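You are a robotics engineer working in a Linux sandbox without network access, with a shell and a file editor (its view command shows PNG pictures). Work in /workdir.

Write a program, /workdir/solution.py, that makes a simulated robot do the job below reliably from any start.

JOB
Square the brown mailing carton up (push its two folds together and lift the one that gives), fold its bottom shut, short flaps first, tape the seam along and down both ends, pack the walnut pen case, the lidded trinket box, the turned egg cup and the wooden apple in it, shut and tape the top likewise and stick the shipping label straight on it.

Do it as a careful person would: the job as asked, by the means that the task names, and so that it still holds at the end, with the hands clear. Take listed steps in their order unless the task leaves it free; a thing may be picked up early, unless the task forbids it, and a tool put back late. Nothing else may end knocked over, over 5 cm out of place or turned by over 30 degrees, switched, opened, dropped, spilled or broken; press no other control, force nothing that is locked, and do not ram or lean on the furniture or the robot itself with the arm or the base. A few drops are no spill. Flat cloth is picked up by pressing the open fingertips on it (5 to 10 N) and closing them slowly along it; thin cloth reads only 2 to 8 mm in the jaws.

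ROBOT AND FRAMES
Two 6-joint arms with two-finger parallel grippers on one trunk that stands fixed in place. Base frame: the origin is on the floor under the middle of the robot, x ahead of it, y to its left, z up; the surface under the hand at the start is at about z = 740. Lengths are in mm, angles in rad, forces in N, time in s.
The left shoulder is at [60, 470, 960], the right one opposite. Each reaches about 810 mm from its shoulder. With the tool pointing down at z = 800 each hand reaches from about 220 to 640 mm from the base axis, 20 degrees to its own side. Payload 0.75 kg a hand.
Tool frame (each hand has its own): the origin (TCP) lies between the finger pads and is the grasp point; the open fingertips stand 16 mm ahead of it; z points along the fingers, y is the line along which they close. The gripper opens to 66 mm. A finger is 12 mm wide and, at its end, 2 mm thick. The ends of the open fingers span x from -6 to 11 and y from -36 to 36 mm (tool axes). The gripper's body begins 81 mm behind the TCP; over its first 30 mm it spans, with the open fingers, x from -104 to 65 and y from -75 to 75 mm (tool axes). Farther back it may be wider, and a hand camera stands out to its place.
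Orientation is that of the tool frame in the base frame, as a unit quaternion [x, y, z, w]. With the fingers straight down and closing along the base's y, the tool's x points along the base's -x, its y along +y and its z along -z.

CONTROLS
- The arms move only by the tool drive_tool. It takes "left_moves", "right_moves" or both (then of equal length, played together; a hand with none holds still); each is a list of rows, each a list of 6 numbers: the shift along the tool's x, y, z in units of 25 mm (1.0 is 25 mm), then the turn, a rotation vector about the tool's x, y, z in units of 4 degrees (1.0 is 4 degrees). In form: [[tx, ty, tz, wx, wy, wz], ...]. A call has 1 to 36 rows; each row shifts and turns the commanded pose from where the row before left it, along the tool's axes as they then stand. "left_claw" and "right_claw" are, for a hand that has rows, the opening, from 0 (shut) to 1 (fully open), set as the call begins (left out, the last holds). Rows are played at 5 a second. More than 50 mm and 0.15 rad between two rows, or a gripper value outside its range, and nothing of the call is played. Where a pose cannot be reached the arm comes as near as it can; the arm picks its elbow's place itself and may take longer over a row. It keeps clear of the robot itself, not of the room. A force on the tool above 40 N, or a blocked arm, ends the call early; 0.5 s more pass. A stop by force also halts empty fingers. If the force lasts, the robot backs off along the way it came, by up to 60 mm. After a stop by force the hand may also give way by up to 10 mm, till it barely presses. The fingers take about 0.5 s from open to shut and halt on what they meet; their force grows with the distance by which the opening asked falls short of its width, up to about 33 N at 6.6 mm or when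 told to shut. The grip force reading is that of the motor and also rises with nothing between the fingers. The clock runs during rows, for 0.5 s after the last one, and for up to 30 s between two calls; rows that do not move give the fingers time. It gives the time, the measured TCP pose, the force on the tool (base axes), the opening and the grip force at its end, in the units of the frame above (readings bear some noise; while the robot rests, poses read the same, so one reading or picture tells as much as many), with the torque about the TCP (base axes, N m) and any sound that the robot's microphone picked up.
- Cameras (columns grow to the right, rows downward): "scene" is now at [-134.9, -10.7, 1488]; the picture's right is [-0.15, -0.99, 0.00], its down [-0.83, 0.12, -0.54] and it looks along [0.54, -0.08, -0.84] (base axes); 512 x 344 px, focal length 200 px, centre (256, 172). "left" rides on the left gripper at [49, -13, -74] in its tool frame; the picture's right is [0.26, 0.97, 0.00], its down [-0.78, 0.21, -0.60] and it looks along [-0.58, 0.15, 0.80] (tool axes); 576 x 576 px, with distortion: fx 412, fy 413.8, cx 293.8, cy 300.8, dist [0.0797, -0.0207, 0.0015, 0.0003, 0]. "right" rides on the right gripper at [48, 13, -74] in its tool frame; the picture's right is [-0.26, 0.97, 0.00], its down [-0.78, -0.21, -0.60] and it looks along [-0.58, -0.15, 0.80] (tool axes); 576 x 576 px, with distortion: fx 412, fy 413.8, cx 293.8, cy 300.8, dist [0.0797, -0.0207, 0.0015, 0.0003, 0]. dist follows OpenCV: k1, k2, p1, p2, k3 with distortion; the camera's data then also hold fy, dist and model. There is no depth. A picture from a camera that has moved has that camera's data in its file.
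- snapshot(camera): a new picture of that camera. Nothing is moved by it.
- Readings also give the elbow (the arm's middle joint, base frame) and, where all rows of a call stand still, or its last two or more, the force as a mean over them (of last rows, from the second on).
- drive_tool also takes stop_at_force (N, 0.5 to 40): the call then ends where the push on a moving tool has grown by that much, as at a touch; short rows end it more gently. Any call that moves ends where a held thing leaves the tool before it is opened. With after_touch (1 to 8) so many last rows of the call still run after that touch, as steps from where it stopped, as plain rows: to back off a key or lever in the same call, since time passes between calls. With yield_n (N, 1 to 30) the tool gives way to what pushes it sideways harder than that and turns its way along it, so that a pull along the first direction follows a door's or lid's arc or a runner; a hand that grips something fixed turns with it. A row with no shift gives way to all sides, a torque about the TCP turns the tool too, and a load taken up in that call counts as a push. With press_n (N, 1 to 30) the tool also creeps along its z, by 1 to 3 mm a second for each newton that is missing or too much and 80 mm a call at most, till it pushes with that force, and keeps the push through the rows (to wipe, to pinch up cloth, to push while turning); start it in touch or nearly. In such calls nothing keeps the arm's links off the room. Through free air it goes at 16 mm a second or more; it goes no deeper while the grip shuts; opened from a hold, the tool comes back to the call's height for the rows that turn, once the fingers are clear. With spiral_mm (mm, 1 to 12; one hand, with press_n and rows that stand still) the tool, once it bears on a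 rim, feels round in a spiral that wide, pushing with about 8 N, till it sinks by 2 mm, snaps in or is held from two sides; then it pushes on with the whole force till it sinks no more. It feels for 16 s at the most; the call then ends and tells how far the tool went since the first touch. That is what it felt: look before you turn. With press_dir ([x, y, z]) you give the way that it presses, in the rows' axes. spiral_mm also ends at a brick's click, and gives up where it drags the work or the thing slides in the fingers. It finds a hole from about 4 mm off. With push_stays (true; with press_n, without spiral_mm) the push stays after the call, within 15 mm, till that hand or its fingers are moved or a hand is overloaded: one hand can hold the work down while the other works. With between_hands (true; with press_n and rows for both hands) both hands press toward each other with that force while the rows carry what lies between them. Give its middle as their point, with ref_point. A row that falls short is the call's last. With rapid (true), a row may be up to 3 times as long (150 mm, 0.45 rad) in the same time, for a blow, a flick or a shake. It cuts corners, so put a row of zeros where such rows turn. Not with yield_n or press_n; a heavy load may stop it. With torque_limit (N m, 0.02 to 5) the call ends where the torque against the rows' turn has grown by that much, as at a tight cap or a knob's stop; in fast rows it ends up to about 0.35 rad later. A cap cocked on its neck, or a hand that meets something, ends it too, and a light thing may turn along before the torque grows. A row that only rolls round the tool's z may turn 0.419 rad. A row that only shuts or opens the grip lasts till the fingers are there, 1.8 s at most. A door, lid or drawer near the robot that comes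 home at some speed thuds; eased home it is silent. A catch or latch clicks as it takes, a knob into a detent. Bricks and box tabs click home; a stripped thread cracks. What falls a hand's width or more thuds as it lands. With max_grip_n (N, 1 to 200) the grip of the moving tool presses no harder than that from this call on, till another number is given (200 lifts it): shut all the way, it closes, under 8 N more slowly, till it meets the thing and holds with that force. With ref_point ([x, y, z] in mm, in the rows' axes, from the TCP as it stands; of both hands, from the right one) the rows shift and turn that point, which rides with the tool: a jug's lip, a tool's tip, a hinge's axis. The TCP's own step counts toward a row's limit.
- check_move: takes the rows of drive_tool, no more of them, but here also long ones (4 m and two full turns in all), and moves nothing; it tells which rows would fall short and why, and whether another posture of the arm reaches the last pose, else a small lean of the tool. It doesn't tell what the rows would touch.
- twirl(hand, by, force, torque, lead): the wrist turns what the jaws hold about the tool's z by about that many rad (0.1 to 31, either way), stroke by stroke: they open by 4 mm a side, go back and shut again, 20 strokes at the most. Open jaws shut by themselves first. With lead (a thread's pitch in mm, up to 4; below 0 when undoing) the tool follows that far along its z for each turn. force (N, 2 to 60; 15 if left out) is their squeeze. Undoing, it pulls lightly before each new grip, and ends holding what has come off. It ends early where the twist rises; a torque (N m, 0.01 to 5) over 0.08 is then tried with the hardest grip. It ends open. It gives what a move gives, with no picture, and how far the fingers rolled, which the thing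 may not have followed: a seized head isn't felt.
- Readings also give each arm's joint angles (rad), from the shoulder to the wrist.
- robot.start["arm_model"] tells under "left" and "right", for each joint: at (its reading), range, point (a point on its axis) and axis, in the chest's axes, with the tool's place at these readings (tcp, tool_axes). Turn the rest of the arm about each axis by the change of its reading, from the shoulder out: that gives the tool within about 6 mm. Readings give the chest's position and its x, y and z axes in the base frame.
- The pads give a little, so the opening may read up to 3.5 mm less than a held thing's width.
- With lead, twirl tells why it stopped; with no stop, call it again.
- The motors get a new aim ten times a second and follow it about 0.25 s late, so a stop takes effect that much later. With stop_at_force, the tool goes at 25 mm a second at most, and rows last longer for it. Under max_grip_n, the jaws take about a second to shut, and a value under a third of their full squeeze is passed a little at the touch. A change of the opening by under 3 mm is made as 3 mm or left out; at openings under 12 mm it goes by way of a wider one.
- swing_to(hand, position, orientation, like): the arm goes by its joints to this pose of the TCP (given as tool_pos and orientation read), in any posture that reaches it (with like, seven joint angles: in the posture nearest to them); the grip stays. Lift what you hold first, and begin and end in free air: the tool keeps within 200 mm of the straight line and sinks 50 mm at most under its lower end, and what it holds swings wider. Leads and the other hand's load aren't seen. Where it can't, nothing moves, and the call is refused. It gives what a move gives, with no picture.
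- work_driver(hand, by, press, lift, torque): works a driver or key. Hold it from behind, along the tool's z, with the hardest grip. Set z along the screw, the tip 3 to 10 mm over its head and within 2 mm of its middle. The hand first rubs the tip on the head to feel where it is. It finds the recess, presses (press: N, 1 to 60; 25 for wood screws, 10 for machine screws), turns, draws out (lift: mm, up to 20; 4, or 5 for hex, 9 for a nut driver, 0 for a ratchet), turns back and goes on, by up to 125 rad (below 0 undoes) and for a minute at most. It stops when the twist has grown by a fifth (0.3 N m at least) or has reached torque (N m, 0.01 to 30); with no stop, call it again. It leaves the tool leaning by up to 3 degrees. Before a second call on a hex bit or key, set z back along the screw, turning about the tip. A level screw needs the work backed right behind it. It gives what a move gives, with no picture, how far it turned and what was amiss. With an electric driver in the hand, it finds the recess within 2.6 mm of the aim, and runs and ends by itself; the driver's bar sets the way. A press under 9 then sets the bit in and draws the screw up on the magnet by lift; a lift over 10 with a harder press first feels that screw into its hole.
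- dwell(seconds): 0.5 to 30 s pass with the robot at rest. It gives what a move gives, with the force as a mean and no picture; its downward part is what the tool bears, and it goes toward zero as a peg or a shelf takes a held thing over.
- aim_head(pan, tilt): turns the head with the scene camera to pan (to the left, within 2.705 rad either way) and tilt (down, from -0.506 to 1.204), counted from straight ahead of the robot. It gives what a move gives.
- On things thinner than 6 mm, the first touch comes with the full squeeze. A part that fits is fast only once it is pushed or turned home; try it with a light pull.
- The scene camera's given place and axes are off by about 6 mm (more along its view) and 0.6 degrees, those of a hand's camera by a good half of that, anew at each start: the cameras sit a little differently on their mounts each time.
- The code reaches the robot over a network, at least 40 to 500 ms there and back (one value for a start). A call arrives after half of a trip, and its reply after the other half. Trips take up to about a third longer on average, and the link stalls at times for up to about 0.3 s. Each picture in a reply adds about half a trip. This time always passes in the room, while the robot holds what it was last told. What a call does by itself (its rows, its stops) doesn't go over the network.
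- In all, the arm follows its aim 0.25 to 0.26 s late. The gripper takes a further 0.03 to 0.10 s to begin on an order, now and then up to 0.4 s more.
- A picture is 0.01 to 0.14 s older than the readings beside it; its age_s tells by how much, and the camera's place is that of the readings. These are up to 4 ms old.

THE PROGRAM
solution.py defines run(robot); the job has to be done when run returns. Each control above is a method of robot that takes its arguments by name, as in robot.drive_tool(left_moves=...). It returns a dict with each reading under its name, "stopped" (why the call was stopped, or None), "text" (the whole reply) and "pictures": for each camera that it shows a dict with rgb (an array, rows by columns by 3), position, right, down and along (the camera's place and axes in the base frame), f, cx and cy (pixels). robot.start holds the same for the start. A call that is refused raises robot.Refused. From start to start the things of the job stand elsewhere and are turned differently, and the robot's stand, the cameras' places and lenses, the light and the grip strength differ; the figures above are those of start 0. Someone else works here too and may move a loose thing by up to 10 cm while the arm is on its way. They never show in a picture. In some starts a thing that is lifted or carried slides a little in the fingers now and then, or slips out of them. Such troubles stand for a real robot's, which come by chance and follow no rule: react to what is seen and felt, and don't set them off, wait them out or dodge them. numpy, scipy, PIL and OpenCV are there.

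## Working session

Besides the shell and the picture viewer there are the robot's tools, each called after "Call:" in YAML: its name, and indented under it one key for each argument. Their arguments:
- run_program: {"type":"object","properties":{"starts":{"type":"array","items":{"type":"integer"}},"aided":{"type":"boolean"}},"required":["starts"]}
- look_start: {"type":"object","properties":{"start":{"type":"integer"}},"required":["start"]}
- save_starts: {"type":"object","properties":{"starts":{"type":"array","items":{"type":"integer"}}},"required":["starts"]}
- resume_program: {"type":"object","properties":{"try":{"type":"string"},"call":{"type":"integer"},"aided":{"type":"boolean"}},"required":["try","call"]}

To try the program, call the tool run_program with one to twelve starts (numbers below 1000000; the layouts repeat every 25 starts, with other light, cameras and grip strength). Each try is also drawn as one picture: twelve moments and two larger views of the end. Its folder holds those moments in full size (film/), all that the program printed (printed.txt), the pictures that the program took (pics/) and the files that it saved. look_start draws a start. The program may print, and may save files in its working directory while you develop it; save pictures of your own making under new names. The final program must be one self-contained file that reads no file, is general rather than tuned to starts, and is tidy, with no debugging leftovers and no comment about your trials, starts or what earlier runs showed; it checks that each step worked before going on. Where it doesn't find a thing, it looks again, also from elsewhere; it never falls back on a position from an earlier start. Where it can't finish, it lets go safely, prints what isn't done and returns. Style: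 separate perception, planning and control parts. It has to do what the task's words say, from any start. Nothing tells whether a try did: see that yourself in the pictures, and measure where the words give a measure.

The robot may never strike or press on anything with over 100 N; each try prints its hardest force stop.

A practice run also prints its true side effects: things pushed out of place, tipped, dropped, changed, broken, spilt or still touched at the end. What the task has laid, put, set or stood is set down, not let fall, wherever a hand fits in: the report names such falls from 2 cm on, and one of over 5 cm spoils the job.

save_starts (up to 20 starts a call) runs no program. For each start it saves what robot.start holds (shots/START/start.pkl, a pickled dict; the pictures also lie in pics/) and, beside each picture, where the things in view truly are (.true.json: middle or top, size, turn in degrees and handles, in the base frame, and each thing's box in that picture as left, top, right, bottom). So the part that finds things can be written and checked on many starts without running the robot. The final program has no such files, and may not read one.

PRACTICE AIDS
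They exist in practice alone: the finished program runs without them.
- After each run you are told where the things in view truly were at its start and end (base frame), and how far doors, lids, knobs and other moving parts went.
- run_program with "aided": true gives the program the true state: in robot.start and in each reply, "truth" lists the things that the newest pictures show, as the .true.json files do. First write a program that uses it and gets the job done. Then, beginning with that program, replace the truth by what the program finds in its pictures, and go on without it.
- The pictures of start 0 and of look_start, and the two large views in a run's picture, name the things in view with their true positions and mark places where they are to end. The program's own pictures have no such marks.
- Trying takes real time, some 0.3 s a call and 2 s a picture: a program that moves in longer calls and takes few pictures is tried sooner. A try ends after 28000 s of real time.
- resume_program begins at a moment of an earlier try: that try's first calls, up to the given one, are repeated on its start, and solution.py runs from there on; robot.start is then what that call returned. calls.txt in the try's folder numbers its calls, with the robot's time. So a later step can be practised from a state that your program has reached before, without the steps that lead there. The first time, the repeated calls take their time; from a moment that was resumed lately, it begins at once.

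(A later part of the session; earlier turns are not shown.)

```bash
cd /workdir; cat src/40* src/42*; cat ex/dev.py tools/go.sh
```

```text
# ======================================================================================
# Planning: paths
# ======================================================================================

ROW_TIME = 0.2


def straight_paths(ways, speed, least=1, spin=None):
    """Joint paths, one step a row, for {key: (arm, joints now, poses from the present one on)}.
    All ways have equally many poses and pass them together."""
    paths = {key: [q] for key, (_, q, _) in ways.items()}
    legs = len(next(iter(ways.values()))[2]) - 1
    step, spin = speed * ROW_TIME, spin or min(speed / 1000, 0.12)
    lengths = [max(max(np.array(way[k].apart(way[k + 1])) / [step, spin]) for _, _, way in ways.values())
               for k in range(legs)]
    lengths = np.maximum(lengths, least / legs)
    marks = np.r_[0, np.cumsum(lengths) + 1e-6 * np.arange(1, legs + 1)]
    for mark in np.linspace(0, marks[-1], int(np.ceil(marks[-1])) + 1)[1:]:
        k = min(np.searchsorted(marks, mark) - 1, legs - 1)
        for key, (arm, _, way) in ways.items():
            pose = way[k].toward(way[k + 1], (mark - marks[k]) / (marks[k + 1] - marks[k]))
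            q = arm.joints(pose, paths[key][-1])
            if q is None or arm.spare(q) < -0.04 or np.max(np.abs(q - paths[key][-1])) > 0.9:
                raise Failed(f"the {arm.name} arm can't pass {np.round(pose.p)}")
            paths[key].append(q)
    return {key: path[1:] for key, path in paths.items()}


def joint_path(arm, corners, speed=170.0):
    """A path through sets of joint angles, one step a row, easing in and out."""
    fine = np.concatenate([np.linspace(a, b, 24, endpoint=False) for a, b in zip(corners, corners[1:])]
                          + [corners[-1:]])
    poses = [arm.tool(q) for q in fine]
    steps = [max(*(np.array(a.apart(b)) / [speed * ROW_TIME, min(speed / 1400, 0.125)]), change / 0.14)
             for a, b, change in zip(poses, poses[1:], np.abs(np.diff(fine, axis=0)).max(axis=1))]
    marks = np.r_[0, np.cumsum(np.add(steps, 1e-6))]
    count = int(np.ceil(marks[-1])) + 2
    pace = np.cumsum(np.minimum(1, np.minimum(np.arange(count) + 1, count - np.arange(count)) / 2.5))
    return list(np.column_stack([np.interp(pace / pace[-1] * marks[-1], marks, joint)
                                 for joint in fine.T]))


def looking(arm, eye, target, up, above):
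    """The tool pose that puts the hand's camera at eye, with target that angle above the
    picture's middle, where the fingers hide less."""
    pose = Pose(eye, axes(target - eye, np.cross(target - eye, up))) @ arm.mount.inverse()
    return pose.turned(-above * pose.R[:, 1], eye)


def calibration_postures(arm, middle, count=8):
    """Postures that show the flat carton from many sides and tell most about the arm's errors."""
    rng, probe = np.random.default_rng(0), Arm(arm.name)
    marks = middle + np.array([[x, y, 0] for x in (-110, 110) for y in (-150, 150)])
    options = []
    for _ in range(6000):
        eye = middle + rng.uniform([-250, -400, 230], [150, 400, 450])
        up = rz(rng.uniform(0, 2 * np.pi))[:, 0]
        pose = looking(arm, eye, middle, up, -8 * DEG)
        q = arm.joints(pose)
        if (arm.spare(q) > 0.12 and q[4] > 0.35 and abs(q[3]) < 1.5 and abs(q[5]) < 2.4
                and 930 < pose.p[2] and 250 < pose.p[0] < 600 and pose.R[2, 2] < -0.2
                and 340 < np.linalg.norm(eye - middle) < 540):
            def seen(errors):
                probe.errors = errors
                local = camera_pose(probe, q).inverse()(marks)
                return (local[:, :2] / local[:, 2:]).ravel() * 412

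            J = np.column_stack([seen(0.01 * e) - seen(0 * e) for e in np.diag(ERROR_SPREAD)]) * 100
            options.append((q, J.T @ J))
            if len(options) == 80:
                break
    chosen, information = [], np.eye(12)
    while options and len(chosen) < count:
        best = int(np.argmax([np.linalg.slogdet(information + gain)[1] for _, gain in options]))
        q, gain = options.pop(best)
        chosen.append(q)
        information += gain
    return chosen


def in_turn(start, postures):
    """The postures in an order that keeps the moves between them short."""
    left, ordered = list(postures), [start]
    while left:
        ordered.append(left.pop(int(np.argmin([np.abs(q - ordered[-1]).max() for q in left]))))
    return ordered[1:]


# ======================================================================================
# Planning: keeping clear
# ======================================================================================

# Balls (x, y, z, radius) that cover a finger, counted from its inner face, and the gripper's body.
FINGER_BALLS = np.array([[3.8, 2, 11, 5], [4, 4, 2, 9], [4, 7, -12, 13], [-7, 12, -28, 13],
                         [11, 12, -28, 13], [-15, 16, -45, 15], [15, 16, -45, 15],
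                         [-8, 16, -68, 16], [8, 16, -68, 16]])
BODY_BALLS = np.array([[x, y, -92, 18] for x in (-20, 12) for y in (-62, -31, 0, 31, 62)]
                      + [[x, y, -122, 25] for x in (-81, -53) for y in (-10, 10)]
                      + [[54, -10, -86, 19], [54, 10, -86, 19], [-10, 0, -122, 33],
                         [0, 0, -165, 38], [0, 0, -200, 40]])
FINGERS = 2 * len(FINGER_BALLS)


def balls_in(part):
    """Balls that cover a block."""
    radius = max(part.size.min() * 0.62, 14.0)
    counts = np.ceil(part.size / (1.62 * radius)).astype(int)
    grid = itertools.product(*[((np.arange(n) + 0.5) / n - 0.5) * s for n, s in zip(counts, part.size)])
    centres = part.pose(list(grid))
    return np.column_stack([centres, np.full(len(centres), radius)])


def hand_balls(gap, carried=()):
    """The gripper, and the blocks that it carries, as balls in the tool's frame."""
    finger = FINGER_BALLS + [0, gap / 2, 0, 0]
    return np.concatenate([finger, finger * [1, -1, 1, 1], BODY_BALLS, *map(balls_in, carried)])


def arm_balls(arm, q, balls):
    """The hand's balls and the links' in the room."""
    tool, points, _ = arm.chain(q)
    links = np.r_[np.linspace(points[0], points[2], 6)[2:], np.linspace(points[2], points[3], 8)[1:-1]]
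    return np.r_[np.column_stack([tool(balls[:, :3]), balls[:, 3]]),
                 np.column_stack([links, np.full(len(links), 34.0)])]


def dots(places):
    """Places as balls without a radius."""
    return np.pad(places, ((0, 0), (0, 1)))


def ball_gap(some, others):
    return np.min(cdist(some[:, :3], others[:, :3]) - some[:, 3:] - others[:, 3])


class Room:
    """What has to be kept clear of: blocks, and the balls of an arm."""

    def __init__(self, blocks, other=None):
        self.centres = np.array([part.pose.p for part in blocks])
        self.turns = np.array([part.pose.R for part in blocks])
        self.halves = np.array([part.size / 2 for part in blocks])
        self.rounding = np.array([[part.rounding] for part in blocks])
        self.other = other

    def clearance(self, balls):
        local = (balls[None, :, :3] - self.centres[:, None]) @ self.turns
        beyond = np.abs(local) - self.halves[:, None]
        x, y, z = beyond[..., 0] + self.rounding, beyond[..., 1] + self.rounding, beyond[..., 2]
        side = np.hypot(np.maximum(x, 0), np.maximum(y, 0)) + np.minimum(np.maximum(x, y), 0) - self.rounding
        distance = np.hypot(np.maximum(side, 0), np.maximum(z, 0)) + np.minimum(np.maximum(side, z), 0)
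        least = np.min(distance - balls[:, 3])
        if self.other is not None:
            least = min(least, ball_gap(balls, self.other) - 10)
        return least


def plan_route(arm, balls, start, goal, room, upright=None, margin=22.0):
    """Sets of joint angles from start to goal between which the arm keeps clear, and keeps the
    direction upright (in the tool's frame) pointing up."""
    reach = np.array([600, 600, 450, 250, 250, 150.0])

    def clearance(q):
        if upright is not None and arm.tool(q).R[2] @ upright < np.cos(35 * DEG):
            return -100.0
        return room.clearance(arm_balls(arm, q, balls))

    def length(corners):
        return sum(np.linalg.norm((b - a) * reach) for a, b in zip(corners, corners[1:]))

    ends = [(q, clearance(q) - 2) for q in (start, goal)]

    def free(a, b):
        count = int(length([a, b]) / 14) + 2
        for k in sorted(range(1, count + 1), key=lambda k: (k < count, -(k & -k))):
            q = a + (b - a) * k / count
            if clearance(q) < min(margin, *[room + 0.1 * length([q, end]) for end, room in ends]):
                return False
        return True

    def ways_out(q):
        tool = arm.tool(q)
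        for back, up in ((0, 0), (50, 0), (0, 70), (60, 60), (0, 150), (120, 0), (50, 170), (30, 260)):
            out = arm.joints(tool.backed(back).shifted(Z * up), q)
            if back + up == 0:
                yield [q]
            elif arm.spare(out) > 0 and out[4] * np.sign(q[4]) > 0.2 and free(q, out):
                yield [q, out]

    def shortened(corners):
        kept = [0]
        while kept[-1] < len(corners) - 1:
            kept.append(next(k for k in range(len(corners) - 1, 0, -1)
                             if k == kept[-1] + 1 or free(corners[kept[-1]], corners[k])))
        return [corners[k] for k in kept]

    if free(start, goal):
        return [start, goal]
    trees = [list(ways_out(start)), list(ways_out(goal))]
    for first, last in sorted(itertools.product(*trees), key=lambda pair: length(pair[0] + pair[1][::-1])):
        if free(first[-1], last[-1]):
            return first + last[::-1]

    # Trees of ways grow from both ends, toward postures chosen by chance, till they meet.
    rng, found = np.random.default_rng(0), []
    for attempt in range(4000):
        tree, opposite = trees if attempt % 2 else trees[::-1]
        spread = np.array([0.5, 0.5, 0.5, 0.9, 0.7, 1.0]) * min(0.5 + attempt / 800, 1.5)
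        target = start + (goal - start) * rng.uniform() + spread * rng.normal(size=6) - [0, 0.3, 0, 0, 0, 0]
        branch = min(tree, key=lambda way: length([way[-1], target]))
        q = branch[-1] + (target - branch[-1]) * min(1, rng.uniform(60, 400) / length([branch[-1], target]))
        if arm.spare(q) > 0.02 and abs(q[4]) > 0.25 and free(branch[-1], q):
            tree.append(branch + [q])
            mate = min(opposite, key=lambda way: length([way[-1], q]))
            if free(q, mate[-1]):
                found.append(shortened((tree[-1] + mate[::-1])[::1 if attempt % 2 else -1]))
        if len(found) >= 5 or found and attempt > 600:
            return min(found, key=length)
    raise Failed(f"the {arm.name} arm finds no clear way to {np.round(arm.tool(goal).p)}")


class Way:
    """Poses that an arm's tool is to pass with the fingers gap apart. start holds the joint
    angles for the first one. room is the least distance (mm) on the way from an obstacle, from
    the end of the arm's reach, or between the gripper's body and the table."""

    def __init__(self, arm, poses, gap, balls, room, cost=0.0, detail=None):
        self.arm, self.poses, self.gap, self.cost, self.detail = arm, poses, gap, cost, detail
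        self.start, self.room, self.balls, chosen = None, -1000.0, [], None
        first = arm.joints(poses[0])
        for penalty in () if first is None else (0, 12):
            path = [other_wrist(first) if penalty else first]
            while len(path) < len(poses) and path[-1] is not None:
                path.append(arm.joints(poses[len(path)], path[-1]))
            if path[-1] is None:
                return
            if len(path) < 2 or np.abs(np.diff(path, axis=0)).max() < 1.3:
                spare = min(200 * min(min(arm.spare(q), abs(q[4]) - 0.15) for q in path), 60)
                if min(spare, 25) - penalty > min(self.room, 25):
                    chosen, self.start, self.room = path, path[0], spare
            if self.room > 13:
                break
        if self.room > 0:
            self.balls = [arm_balls(arm, q, balls) for q in chosen]
            body = np.concatenate([each[FINGERS:FINGERS + len(BODY_BALLS)] for each in self.balls])
            self.room = min(self.room, room.clearance(np.concatenate(self.balls)),
                            np.min(body[:, 2] - body[:, 3]) - TABLE)

    def __getitem__(self, index):
        return self.poses[index]


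def best_way(arm, options, gap, room, carried=(), enough=25.0):
    """Of options (cost, poses, detail), the way with the most room for its cost, or None."""
    best, top, balls = None, -np.inf, hand_balls(gap, carried)
    for cost, poses, detail in options:
        if enough - cost > top:
            way = Way(arm, poses, gap, balls, room, cost, detail)
            if way.room > 0 and min(way.room, enough) - cost > top:
                best, top = way, min(way.room, enough) - cost
    return best


# ---------------------------------------------------------------- development harness
import pickle, os, sys, json, time, glob, traceback
np.set_printoptions(precision=1, suppress=True, linewidth=220)
DEV = dict(src=None, call=0, stop=None, last=None, quiet=False)
class _P(pickle.Pickler):
    def persistent_id(s, o):
        if isinstance(o, Tap): return 'TAP'
        return o.__name__ if isinstance(o, type) and globals().get(o.__name__) is o else None
class _U(pickle.Unpickler):
    def persistent_load(s, n): return globals()[n]
def dump(o, path):
    with open(path, 'wb') as f: _P(f).dump(o)
def undump(path): return _U(open(path, 'rb')).load()
def rundir(k):
    a, _, b = str(k).partition('_'); return glob.glob('/workdir/runs/%03d_start%s' % (int(a), b or '*'))[0]
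def chain(k):
    """[(folder, first own call, last call used)] from the oldest on"""
    out, upto = [], 10 ** 9
    while k is not None:
        d = rundir(k); m = json.load(open(d + '/parent.json')); out.insert(0, (d, m['call'], upto)); k, upto = m['src'], min(upto, m['call'])
    return out
def records(k):
    R = {}
    for d, a, b in chain(k):
        with open(d + '/rec.pkl', 'rb') as f:
            while True:
                try: r = pickle.load(f)
                except Exception: break
                if r[0] <= b: R[r[0]] = r[1:]
    return R
def packed(rep):
    rep = dict(rep)
    if rep.get('pictures'): rep['pictures'] = {k: dict(p, rgb=cv2.imencode('.png', np.asarray(p['rgb']), [cv2.IMWRITE_PNG_COMPRESSION, 1])[1]) for k, p in rep['pictures'].items()}
    return rep
def unpacked(rep):
    rep = dict(rep)
    if rep.get('pictures'): rep['pictures'] = {k: dict(p, rgb=cv2.imdecode(p['rgb'], 1)) for k, p in rep['pictures'].items()}
    return rep
class Ended(BaseException): pass
LOGF = None
def log(*a):
    global LOGF
    if DEV['quiet']: return
    LOGF = LOGF or open('log.txt', 'w')
    print(TAP.n, *a, file=LOGF, flush=True)
class Tap:
    def __init__(s, robot, rec):
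        s.r, s.rec, s.n, s.T, s.t, s.W = robot, rec, 0, {}, 0, Pose(); s.Refused = robot.Refused
        s.start = unpacked(rec[0][2]) if rec else robot.start; s.f = open('rec.pkl', 'wb'); s.note(s.start); s.warned = 0
        if not rec: pickle.dump((0, 'start', {}, packed(s.start)), s.f)
    def note(s, rep):
        s.t = rep.get('time', s.t)
        for t in rep.get('truth') or []: s.T[t['name'].replace('brown mailing carton', 'c').strip()] = dict(t, n=s.n)
    def __getattr__(s, k):
        if k.startswith('__'): raise AttributeError(k)
        def f(**a):
            if s.n < DEV['call']:
                s.n += 1; name, args, rep = s.rec[s.n]
                same = name == k and set(args) == set(a) and all(np.shape(a[x]) == np.shape(args[x]) and (isinstance(a[x], str) or np.allclose(a[x], args[x], atol=.02)) for x in a)
                if not same:
                    print('REPLAY DIVERGES at', s.n, name, k); raise Ended
                if isinstance(rep, str): raise s.Refused(rep)
                rep = unpacked(rep)
            else:
                if DEV['stop'] and s.n >= DEV['stop']: raise Ended
                try: rep = getattr(s.r, k)(**a)
                except s.Refused as e:
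                    s.n += DEV.get('refused_counts', 1); log('REFUSED', k, e); pickle.dump((s.n, k, a, str(e)), s.f); raise
                s.n += 1; pickle.dump((s.n, k, a, packed(rep)), s.f); s.f.flush()
            s.note(rep)
            if rep.get('stopped'): log('STOP', rep['stopped'])
            elif k != 'snapshot':
                for l in rep.get('text', '').split('\n'):
                    if l and 'joints allow' not in l and not l.startswith(('time', 'left_', 'right_', 'chest', 'head pan')): log('TEXT', l[:160])
            else: log('snap', a['camera'], angles())
            return rep
        return f
def angles():
    return ' '.join('%s=%.0f' % (''.join(w[0] for w in k.split()[1:]), t['now']) for k, t in sorted(TAP.T.items()) if 'now' in t and k[:2] == 'c ' and t['n'] == TAP.n)
def where():
    f, out = sys._getframe(2), []
    while f and len(out) < 2:
        if f.f_code.co_name not in ('follow', 'move', 'press', 'w', 'travel', 'go', 'alone', '<listcomp>', '<dictcomp>', '<genexpr>', '<lambda>'): out.append('%s:%d' % (f.f_code.co_name, f.f_lineno))
        f = f.f_back
    return '<'.join(out)
def wrap_(cls, name, after):
    old = getattr(cls, name) if cls else globals()[name]
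    def w(*a, **k):
        t = time.process_time()
        try: r = old(*a, **k)
        except Failed as e:
            after(e, time.process_time() - t, *a, **k); raise
        after(r, time.process_time() - t, *a, **k); return r
    setattr(cls, name, w) if cls else globals().__setitem__(name, w)
def _follow(r, t, b, paths, *a, **k):
    log('t%.0f' % TAP.t, where(), *['| %s %s lag %s F %s push %s gap %.1f' % (h.name[0], h.pose(h.point), h.lag, np.round(h.force).astype(int), h.push, h.gap) for h in paths])
TRUE = {'tape gun': 'red tape gun', 'label': 'shipping label', 'trinket box': 'lidded trinket box', 'apple': 'wooden apple', 'pen case': 'walnut pen case', 'egg cup': 'turned egg cup'}
def _sight(r, t, c, name, view, *a, **k):
    T = TAP.T.get(TRUE[name]); P = c.things.get(name); e = ''
    if T and P and r is True:
        Q = TAP.W @ Pose(T['centre'], rz((T['yaw'] + 90 * (name == 'label')) * DEG)); s = THINGS[name].symmetry
        e = 'err %s %.1f age %d' % ((P.p - Q.p)[:2], wrap(P.yaw - Q.yaw, s) / DEG if s else 0, TAP.n - T['n'])
    log('SIGHT', name, view.hand, r, P and P.p[:2], P and round(P.yaw / DEG), e, '%.1fs' % t)
def carton_error(c):
    mine = np.array([b.pose.p for b in c.blocks()[::3]]); e = []
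    for k in ('c', 'c right wall', 'c back wall', 'c left wall'):
        T = TAP.T.get(k)
        if T and T['n'] >= TAP.n - 3:
            d = mine - TAP.W(T['centre']); e.append(d[np.linalg.norm(d, axis=1).argmin()])
    T = TAP.T.get('c')
    return 'err %s spread %.1f yaw %.1f' % (np.mean(e, 0), np.abs(e - np.mean(e, 0)).max(), wrap(c.pose.yaw - TAP.W.yaw - T['yaw'] * DEG, np.pi) / DEG) if e and T else ''
def _track(r, t, c, *h, **k):
    if isinstance(r, Failed): return log('TRACK FAILED', where())
    log('TRACK', where(), r.pose.p, 'yaw %.1f lean %.1f' % (r.pose.yaw / DEG, r.lean / DEG), np.round(r.flaps[0] / DEG), carton_error(r), '%.1fs' % t)
def _cal(r, t, c):
    if isinstance(r, Failed): return
    T = TAP.T.get('c')
    if T: TAP.W = c.carton.place @ on_table(*T['centre'][:2], T['yaw'] * DEG).inverse()
    log('CAL', c.carton.place.p, c.carton.pose.yaw / DEG, 'W', TAP.W([400, -150, 740]) - [400, -150, 740], TAP.W.yaw / DEG, c.eyes.head_error.p, c.table.tolist(), '%.1fs' % t)
    for h in c.body.hands.values(): log('CAL', h.name, h.arm.errors[:6] / DEG, h.arm.errors[6:9])
wrap_(Body, 'follow', _follow); wrap_(Cell, 'sight', _sight); wrap_(Cell, 'track', _track); wrap_(Cell, 'calibrate', _cal)
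wrap_(None, 'calibrate', lambda r, t, *a: log('CALMISS', np.round(r[1], 1).tolist()))
wrap_(None, 'plan_workplace', lambda r, t, *a: log('WORKPLACE', r if isinstance(r, Failed) else (r[0].p, r[0].yaw / DEG, r[3]), '%.1fs' % t))
wrap_(Planner, 'way', lambda r, t, p, what, *a, **k: where().count('ways:') or not what or log('WAY', what, r if isinstance(r, Failed) else 'room %.0f cost %.0f %s' % (r.room, r.cost, r.arm.name)))
wrap_(Planner, 'moving', lambda r, t, *a, **k: log('MOVING', r and [(w.arm.name, round(w.room), w.detail.p[:2], round(np.arccos(-w[1].R[2, 2]) / DEG)) for w in r], '%.1fs' % t))
_print = print
def print(*a, **k):
    _print(*a, **k)
    if 'file' not in k and 'TAP' in globals():
        log('PRINT', *a)
        if sys.exc_info()[0]: log('  at', ' > '.join('%s:%d' % (f.name, f.lineno) for f in traceback.extract_tb(sys.exc_info()[2]) if f.name != 'w'))
def run(robot):
    global TAP, JOB
    rec = records(DEV['src']) if DEV['src'] else None
    json.dump(dict(src=DEV['src'], call=DEV['call']), open('parent.json', 'w'))
    TAP = Tap(robot, rec); first = 0
    cks = sorted((int(f.split('_')[-1][:-4]), f) for d, a, b in (chain(DEV['src']) if rec else []) for f in glob.glob(d + '/ck_*.pkl') if a <= int(f.split('_')[-1][:-4]) <= min(b, DEV.get('frm', DEV['call'])))
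    if cks:
        TAP.n = cks[-1][0]; what, JOB, TAP.T, TAP.W, TAP.t = undump(cks[-1][1]); first = [w for w, _ in JOB.steps()].index(what)
    else: JOB = Job(TAP)
    steps = JOB.steps()
    try:
        for i in range(first, len(steps)):
            what, step = steps[i]
            if TAP.n >= DEV['call']: dump((what, JOB, TAP.T, TAP.W, TAP.t), 'ck_%02d_%04d.pkl' % (i, TAP.n))
            log('STEP', i, what, 't%.0f' % TAP.t)
            if not JOB.do(what, step):
                print('Not done from', what, 'call', TAP.n); return
            if what == DEV['last']: break
    except Ended: pass
    print('ended at call', TAP.n)
_recover = Job.recover
def recover(job, *a):
    if DEV.get('once'): print('failed at call', TAP.n); raise Ended
    return _recover(job, *a)
Job.recover = recover
#!/bin/sh
# tools/go.sh "python for DEV" : builds solution.py with the harness
cd /workdir; cat src/*.py ex/dev.py > solution.py; echo "DEV.update($1)" >> solution.py; [ -n "$2" ] && cat $2 >> solution.py; python3 -m py_compile solution.py
```

```bash
cd /workdir; ls -d runs/05* ; for d in runs/05[1-5]*; do echo $d $(stat -c '%y' $d/parent.json | cut -c12-19) $(stat -c '%y' $d/log.txt | cut -c12-19) $(tail -1 $d/calls.txt | cut -c1-60); done; ls runs/054_start4 | head -30; cat tools/lg.sh; cat tmp/t6.py; cat tools/rp.py
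```

```text
runs/050_start4
runs/051_start4
runs/052_start17
runs/052_start4
runs/052_start5
runs/053_start4
runs/054_start4
runs/055_start4
runs/051_start4 13:45:56 13:54:45 264 485.4 s snapshot
runs/052_start17 14:56:02 15:00:44 161 318.9 s drive_tool
runs/052_start4 14:55:58 15:04:24 270 492.9 s snapshot
runs/052_start5 14:56:03 14:58:08 67 138.3 s snapshot
runs/053_start4 15:29:00 15:38:42 312 602.4 s snapshot
runs/054_start4 16:07:39 16:11:17 361 650.4 s drive_tool
runs/055_start4 16:13:26 16:14:51 310 534.8 s snapshot
calls.txt
ck_05_0262.pkl
film
film.png
log.txt
parent.json
pics
printed.txt
rec.pkl
solution.py
#!/bin/sh
# lg.sh run_start from to [all]: log lines between two calls
awk -v a=$2 -v b=$3 '$1>=a && $1<=b' /workdir/runs/$(echo $1 | sed 's/_/_start/')*/log.txt | { if [ -z "$4" ]; then grep -v '^[0-9]* t[0-9]' | grep -v '^[0-9]* snap \(left\|right\)' | grep -v 'SIGHT .* None True'; else grep -- "$4"; fi; } | sed 's/array//g; s/  */ /g' | cut -c1-${W:-200}
exec(open('/workdir/tools/rp.py').read()); TRY=1
DEV['quiet']=True
TAP=Tap.__new__(Tap); TAP.n=0; TAP.T={}; TAP.W=Pose()
what,JOB,TAP.T,TAP.W,_=undump(glob.glob(rundir('53_4')+'/ck_05_*')[0]); cell=JOB.cell; b=cell.body
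class Rob:
    def snapshot(s,camera): return unpacked(R[s.n][2])
b.robot=Rob()
def view(n):
    b.take(R[max(k for k in range(n) if R[k][0]!='snapshot')][2]); b.robot.n=n; return cell.eyes.view(b.hands.get(R[n][1]['camera']))
for run_,ns in (('55_4',[308]),('55_4',[309]),('55_4',[295]),('55_4',[308,309,310]),('54_4',[296])):
    R=records(run_); V=[view(n) for n in ns]; t=time.process_time(); print(run_,ns)
    h=fit_held(V,GUN.looks,b.right.pose,GUN_GRIP.inverse(),list(cell.carton.folded(90).boxes())); print('  roller',h and h(ROLLER)-GUN_GRIP.inverse()(ROLLER),time.process_time()-t)
"""offline replay: exec this, then replay(run, call[, frm]) -> JOB, VIEWS{n: view}, STATE{n: (things, carton)}. old=True uses the run's own code"""
import glob,os,sys,copy
os.makedirs('/workdir/tmp/rp',exist_ok=True); os.chdir('/workdir/tmp/rp'); sys.path.append('/workdir/tools'); from mont import mont
SRC=os.environ.get('OLD')
exec(compile(open(glob.glob('/workdir/runs/%03d_*/solution.py'%int(SRC.split('_')[0]))[0]).read().split('\nDEV.update')[0] if SRC else ''.join(open(f).read() for f in sorted(glob.glob('/workdir/src/*.py'))+['/workdir/ex/dev.py']),'/workdir/solution.py','exec'))
VIEWS,STATE={},{}
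def _v(r,t,e,*a): VIEWS[TAP.n]=r; STATE[TAP.n]=(dict(JOB.cell.things),copy.deepcopy(JOB.cell.carton),dict(TAP.T)) if 'JOB' in globals() else None
wrap_(Eyes,'view',_v)
class Dead:
    class Refused(Exception): pass
    def __getattr__(s,k): raise Ended
def replay(src,call,frm=None):
    DEV.update(src=src,call=call,frm=call if frm is None else frm); run(Dead())
def draw(view,solids=(),col=(0,255,0),im=None,hidden=True,crop=None,z=None):
    z=z or (1 if view.hand else 3)
    if im is None:
        im=(255*(view.rgb[...,::-1]/255.)**.7).astype(np.uint8).copy()
        if hidden: im[view.hidden>0,2]=np.minimum(im[view.hidden>0,2].astype(int)+40,255)
        im=cv2.resize(im,None,fx=z,fy=z,interpolation=cv2.INTER_CUBIC)
    for s in solids:
        if np.min((s-view.pose.p)@view.pose.R[:,2])>20: cv2.polylines(im,[cv2.convexHull((((view.project(thickened(s))+.5)*z-.5)*8).astype(np.int32))],True,col,1,cv2.LINE_AA,3)
    return im
def around(im,view,p,r,z=None):
    z=z or (1 if view.hand else 3); u,v=(view.project(p)*z).astype(int); im=cv2.copyMakeBorder(im,r,r,r,r,0); return im[v:v+2*r,u:u+2*r]
def out(ims,cols=3,scale=1): mont(ims,'/workdir/tmp/m.png',cols,scale)
```

```bash
cd /workdir; cat tools/mock.py
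```

```text
"""kinematic stand-in with perfect perception: mock.py [-v] layouts..  checks planning, rows and unplanned collisions"""
import sys,pickle,glob,time,traceback,os
exec(compile(''.join(open(f).read() for f in sorted(glob.glob('/workdir/src/*.py'))),'/workdir/solution.py','exec'))
np.set_printoptions(precision=1, suppress=True, linewidth=220)
V='-v' in sys.argv; L=pickle.load(open('/workdir/tmp/lay2.pkl','rb')); LAST=os.environ.get('LAST'); JIT=int(os.environ.get('JIT',0))
class Mock:
    class Refused(Exception): pass
    def __init__(s,lay):
        s.q=dict(lay['q']); s.gap={h:66. for h in HANDS}; s.A={h:Arm(h) for h in HANDS}; s.t=s.n=s.pics=0; s.start=s.rep(); s.cpu=time.process_time(); s.most=0
    def rep(s):
        r=dict(stopped=None,text='',time=s.t)
        for h in HANDS:
            P=s.A[h].tool(s.q[h]); r[h+'_tool_pos']=P.p; r[h+'_orientation']=Rotation.from_matrix(P.R).as_quat(); r[h+'_joint angles']=np.insert(s.q[h],2,0); r[h+'_finger_gap']=s.gap[h]; r[h+'_force']=[0,0,0]
        return r
    def drive_tool(s,**a):
        n=set(); s.n+=1
        for h in HANDS:
            if h+'_moves' not in a: continue
            assert 1<=len(a[h+'_moves'])<=36; n.add(len(a[h+'_moves'])); hand=s.cell.body.hands[h]; s.q[h]=hand.goal.copy()
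            if hand.point.any() and abs(hand.push[2]-2)<1e-6: s.q[h]+=hand.arm.torques(hand.q,hand.push*[1,1,0],hand.aim(hand.point))/JOINT_STIFFNESS
            if h+'_claw' in a:
                s.gap[h]=a[h+'_claw']*66
                if s.gap[h]==0:
                    f=sys._getframe(1); names=[]
                    while f: names.append(f.f_code.co_name); name=f.f_locals.get('name') if f.f_code.co_name=='grip_on' else locals().get('name'); f=f.f_back
                    if 'claw' in names: s.gap[h]=THINGS[name].width-1 if 'grip_on' in names else 0 if 'stick_label' in names else 3
            for r in a[h+'_moves']: assert np.linalg.norm(r[:3])<=2 and np.linalg.norm(r[3:])*4*DEG<=.15
        assert len(n)==1; s.t+=.2*n.pop()+.5
        return s.rep()
    def swing_to(s,hand,position,orientation,like): s.q[hand]=np.delete(like,2); s.t+=3; s.n+=1; return s.rep()
    def aim_head(s,**k): return s.rep()
    def dwell(s,**k): return s.rep()
def where():
    f,out=sys._getframe(2),[]
    while f and len(out)<2:
        if f.f_code.co_name not in('follow','move','press','travel','go','alone','trace','<lambda>','<dictcomp>'): out.append('%s:%d'%(f.f_code.co_name,f.f_lineno))
        f=f.f_back
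    return '<'.join(out)
_follow=Body.follow; SEEN=set()
def follow(b,paths,claws=None,*a,**k):
    cell=b.robot.cell; n=max(map(len,paths.values())); w=where()
    for i in range(0,n,2):
        B={h:arm_balls(h.arm,paths[h][min(i,len(paths[h])-1)] if h in paths else h.q,hand_balls((claws or {}).get(h,h.gap) or h.gap,h.carried)) for h in b.hands.values()}
        hits=[('arms',ball_gap(*B.values())+4)]
        for h in paths:
            hits+=[(h.name+' '+nm,Room(THINGS[nm].blocks_at(p)).clearance(B[h])+3) for nm,p in cell.things.items() if not(nm=='label' and 'stick' in w)]+[(h.name+' fixture',Room(cell.fixtures).clearance(B[h])+3),(h.name+' limit',100*(h.arm.spare(paths[h][min(i,len(paths[h])-1)])+.01))]
        for nm,c in hits:
            if c<0 and (nm,w) not in SEEN: SEEN.add((nm,w)); print('   HIT',nm,round(c),w)
    return _follow(b,paths,claws,*a,**k)
Body.follow=follow
def calibrate_(c):
    body=c.body; lay=body.robot.lay; flat=lay['F']
    body.follow({hand: joint_path(hand.arm, [hand.q, PARKED[name]]) for name, hand in body.hands.items()})
    if JIT:
        for h in body.hands.values(): h.arm.errors=np.clip(RNG.normal(size=12),-1.8,1.8)*ERROR_SPREAD
    c.carton,c.table=lying_carton(flat,FLAT_LEAN),lay['table']
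def sight(c,name,view,anywhere=False):
    c.things.setdefault(name,c.body.robot.lay['T'][name]); return True
def track(c,*h,**k):
    c.body.robot.pics+=1+len(h)+len(c.parked()); return c.carton
Cell.calibrate,Cell.sight,Cell.track=calibrate_,sight,track
def view(e,h=None): e.body.robot.pics+=1
Eyes.view=view; taped_share=lambda *a:1
if os.path.exists('/workdir/tools/mock_more.py'): exec(open('/workdir/tools/mock_more.py').read())
_mv=Planner.moving
def mv(p,*a,**k):
    t=time.process_time(); r=_mv(p,*a,**k)
    if V: print('   moving',r and [(w.arm.name, round(w.room), w.detail.p[:2].round().tolist(), round(np.arccos(-w[1].R[2, 2]) / DEG)) for w in r], '%.1fs' % (time.process_time()-t))
    return r
Planner.moving=mv
_pw=plan_workplace
def plan_workplace(*a):
    t=time.process_time(); r=_pw(*a); print('   workplace',r[0].p[:2],'' if r[0] is not a[-1] else 'as is',round((r[0].yaw-a[-1].yaw)/DEG),r[3],'%.0fs'%(time.process_time()-t)); return r
for s in [int(a) for a in sys.argv[1:] if a[0]!='-'] or range(25):
    RNG=np.random.default_rng(s+100*JIT); lay=dict(L[s]); J=lambda v:on_table(*(np.array(v)+(JIT>0)*RNG.normal(size=3)*[2,2,.01]))
    lay['F']=J(lay['flat']); lay['T']={n:J(v) for n,v in lay['things'].items()}; m=Mock(lay); m.lay=lay; job=Job(m); m.cell=job.cell; SEEN.clear(); t0=time.process_time(); print('LAYOUT',s,flush=True)
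    for what,step in job.steps():
        t=time.process_time()
        try: step()
        except Failed as e:
            print('  FAILED',what,':',e,'@',' > '.join('%s:%d'%(f.name,f.lineno) for f in traceback.extract_tb(sys.exc_info()[2])[1:]),flush=True); TILES.append(picture(job.cell)); cv2.putText(TILES[-1],'%d %s'%(s,what),(2,14),0,.5,(0,0,0),1); break
        if V: print('  ',what,'calls',m.n,'t%.0f cpu %.0f'%(m.t,time.process_time()-t),flush=True)
        if what==LAST: break
    else: print('  OK calls',m.n,'pics',m.pics,'t %.0f cpu %.0f'%(m.t,time.process_time()-t0),flush=True)
if TILES:
    sys.path.append('/workdir/tools'); from mont import mont; mont(TILES[:12],'/workdir/tmp/m.png',3,1)
```

```bash
cd /workdir; cat tools/ed.py; cat src/32*| sed -n 1,116p
```

```text
def sub(f,a,b,n=1):
    import glob
    f=glob.glob('/workdir/src/%s*'%f)[0] if f[0].isdigit() else f
    s=open(f).read(); assert s.count(a)>=1,('missing',f,a); assert n==0 or s.count(a)==n,(f,a,s.count(a)); open(f,'w').write(s.replace(a,b))
# ======================================================================================
# Perception: the cameras' and the arms' errors, as measured against the flat carton
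# ======================================================================================

CARD_COLOUR = np.array([161.0, 127.0, 87.5])


def colour_gains(views, flat):
    """The gains that give the flat carton its known colour in a camera's views."""
    spots = flat([[x, y, 8] for x in range(-80, 221, 20) for y in range(-100, 101, 20)])
    colours = []
    for view in views:
        pixels = view.project(spots)
        pixels = pixels[view.holds(pixels) & (view.sample(view.hidden, pixels) == 0)]
        if len(pixels):
            colours.append(view.sample(view.rgb.astype(np.float32), pixels))
    return CARD_COLOUR / np.median(np.concatenate(colours), axis=0)


def head_error(view, flat):
    """The head camera's true pose, relative to the one that it is said to have."""
    said, boxes, x = view.pose, flat(FLAT_BOXES), np.zeros(6)

    def error(x):
        return Pose(x[:3], turn(x[3:]))

    for reach in (7, 4, 2, 2):
        outline = Outline(view, boxes).snap(view.likeness("card"), reach)
        x, _ = robust_fit(lambda x: outline.misses(boxes, said @ error(x)), x,
                          [5, 5, 6] + [0.6 * DEG] * 3, reach / 4, np.zeros(6))
        view.pose = said @ error(x)
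    return error(x)


def lock_on(view, boxes):
    """The boxes' outline in a view whose camera may be off by some degrees, or None."""
    guess = view.pose
    x, spread = np.zeros(6), np.array([15.0] * 3 + [0.06] * 3)

    def camera(x):
        return Pose(guess.p + x[:3], turn(x[3:]) @ guess.R)

    for reach in (70, 50, 30, 15, 8, 4, 3):
        outline = Outline(view, boxes).snap(view.likeness("card"), reach, -0.15, -1.1)
        if len(outline.rows) < 40:
            break
        x, _ = robust_fit(lambda x: outline.misses(boxes, camera(x)), x, spread, reach / 4,
                          np.zeros(6))
        view.pose = camera(x)
    view.pose = guess
    if len(outline.rows) < 60 or np.median(np.abs(outline.misses(boxes, camera(x)))) > 0.7:
        return None
    return outline


ERROR_SPREAD = np.r_[np.array([1.0, 0.5, 0.5, 3.0, 1.0, 4.0]) * DEG, [4.0] * 3, [0.3 * DEG] * 3]


class Fingertips:
    """The outline of a hand's open fingertips in its own camera, which tells how that is mounted."""

    EDGES = (([-0.8, 33, 16], [8.4, 33, 16]), ([8.4, 33, 16], [15.9, 33, -4]),
             ([-0.8, 32.6, 16], [-7.8, 34.4, -4]))

    def __init__(self, views):
        self.view, self.hand = views[0], views[0].hand
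        ends = np.array([np.array(edge) * [1, side, 1] for side in (-1, 1) for edge in self.EDGES])
        shares = np.linspace(0.15, 0.85, 9)[None, :, None]
        self.points = (ends[:, :1] * (1 - shares) + ends[:, 1:] * shares).reshape(-1, 3)
        ahead = self.points + 0.01 * np.repeat(ends[:, 1] - ends[:, 0], 9, axis=0)
        inner = self.points * [0, 1.1, 1] + [4, 0, -8]
        brightest = np.max([view.smooth.max(axis=2) for view in views], axis=0)
        probe = Arm(self.hand)
        core = self.view.project([[4, -40, -6], [4, 40, -6]], probe.mount)
        level = np.median(self.view.sample(brightest, core))
        dark = np.clip(1 - (brightest - level) / (0.45 * level + 10), -1, 1).astype(np.float32)

        def misses(mount_errors):
            probe.errors[6:] = mount_errors
            return self.misses(probe)

        for reach in (28, 16, 8, 4, 3):
            pixels = self.view.project(self.points, probe.mount)
            along = self.view.project(ahead, probe.mount) - pixels
            normals = along[:, ::-1] * [1, -1] / np.linalg.norm(along, axis=1)[:, None]
            outward = pixels - self.view.project(inner, probe.mount)
            self.normals = normals * np.sign(np.sum(outward * normals, axis=1))[:, None]
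            self.pixels, self.found = find_steps(self.view, dark, pixels, self.normals, reach, 0.3, -0.2)
            misses(robust_fit(misses, probe.errors[6:], ERROR_SPREAD[6:], reach / 4, np.zeros(6))[0])

    def misses(self, arm):
        gap = self.view.project(self.points, arm.mount) - self.pixels
        return np.sum(gap * self.normals, axis=1) * self.found


def calibrate(arms, outlines, fingertips, carton):
    """Fits both arms' errors and the flat carton's pose to outlines from the hand cameras.
    Returns that pose and each outline's median miss in pixels."""

    def each(x):
        arms["left"].errors, arms["right"].errors = x[:12], x[12:24]
        boxes = on_table(*x[24:])(FLAT_BOXES)
        return ([o.misses(boxes, camera_pose(arms[o.view.hand], o.view.motor)) for o in outlines]
                + [tips.misses(arms[tips.hand]) for tips in fingertips])

    x = np.r_[arms["left"].errors, arms["right"].errors, carton.p[:2], carton.yaw]
    centre, spread = np.r_[np.zeros(24), x[24:]], np.r_[ERROR_SPREAD, ERROR_SPREAD, 30, 30, 0.1]
    for scale in (30, 4, 1):
        x, _ = robust_fit(lambda x: np.concatenate(each(x)), x, spread, scale, centre, rounds=2)
    return on_table(*x[24:]), [np.median(np.abs(miss)) for miss in each(x)]


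def camera_pose(arm, motor):
    return arm.tool(motor + arm.offsets) @ arm.mount
```

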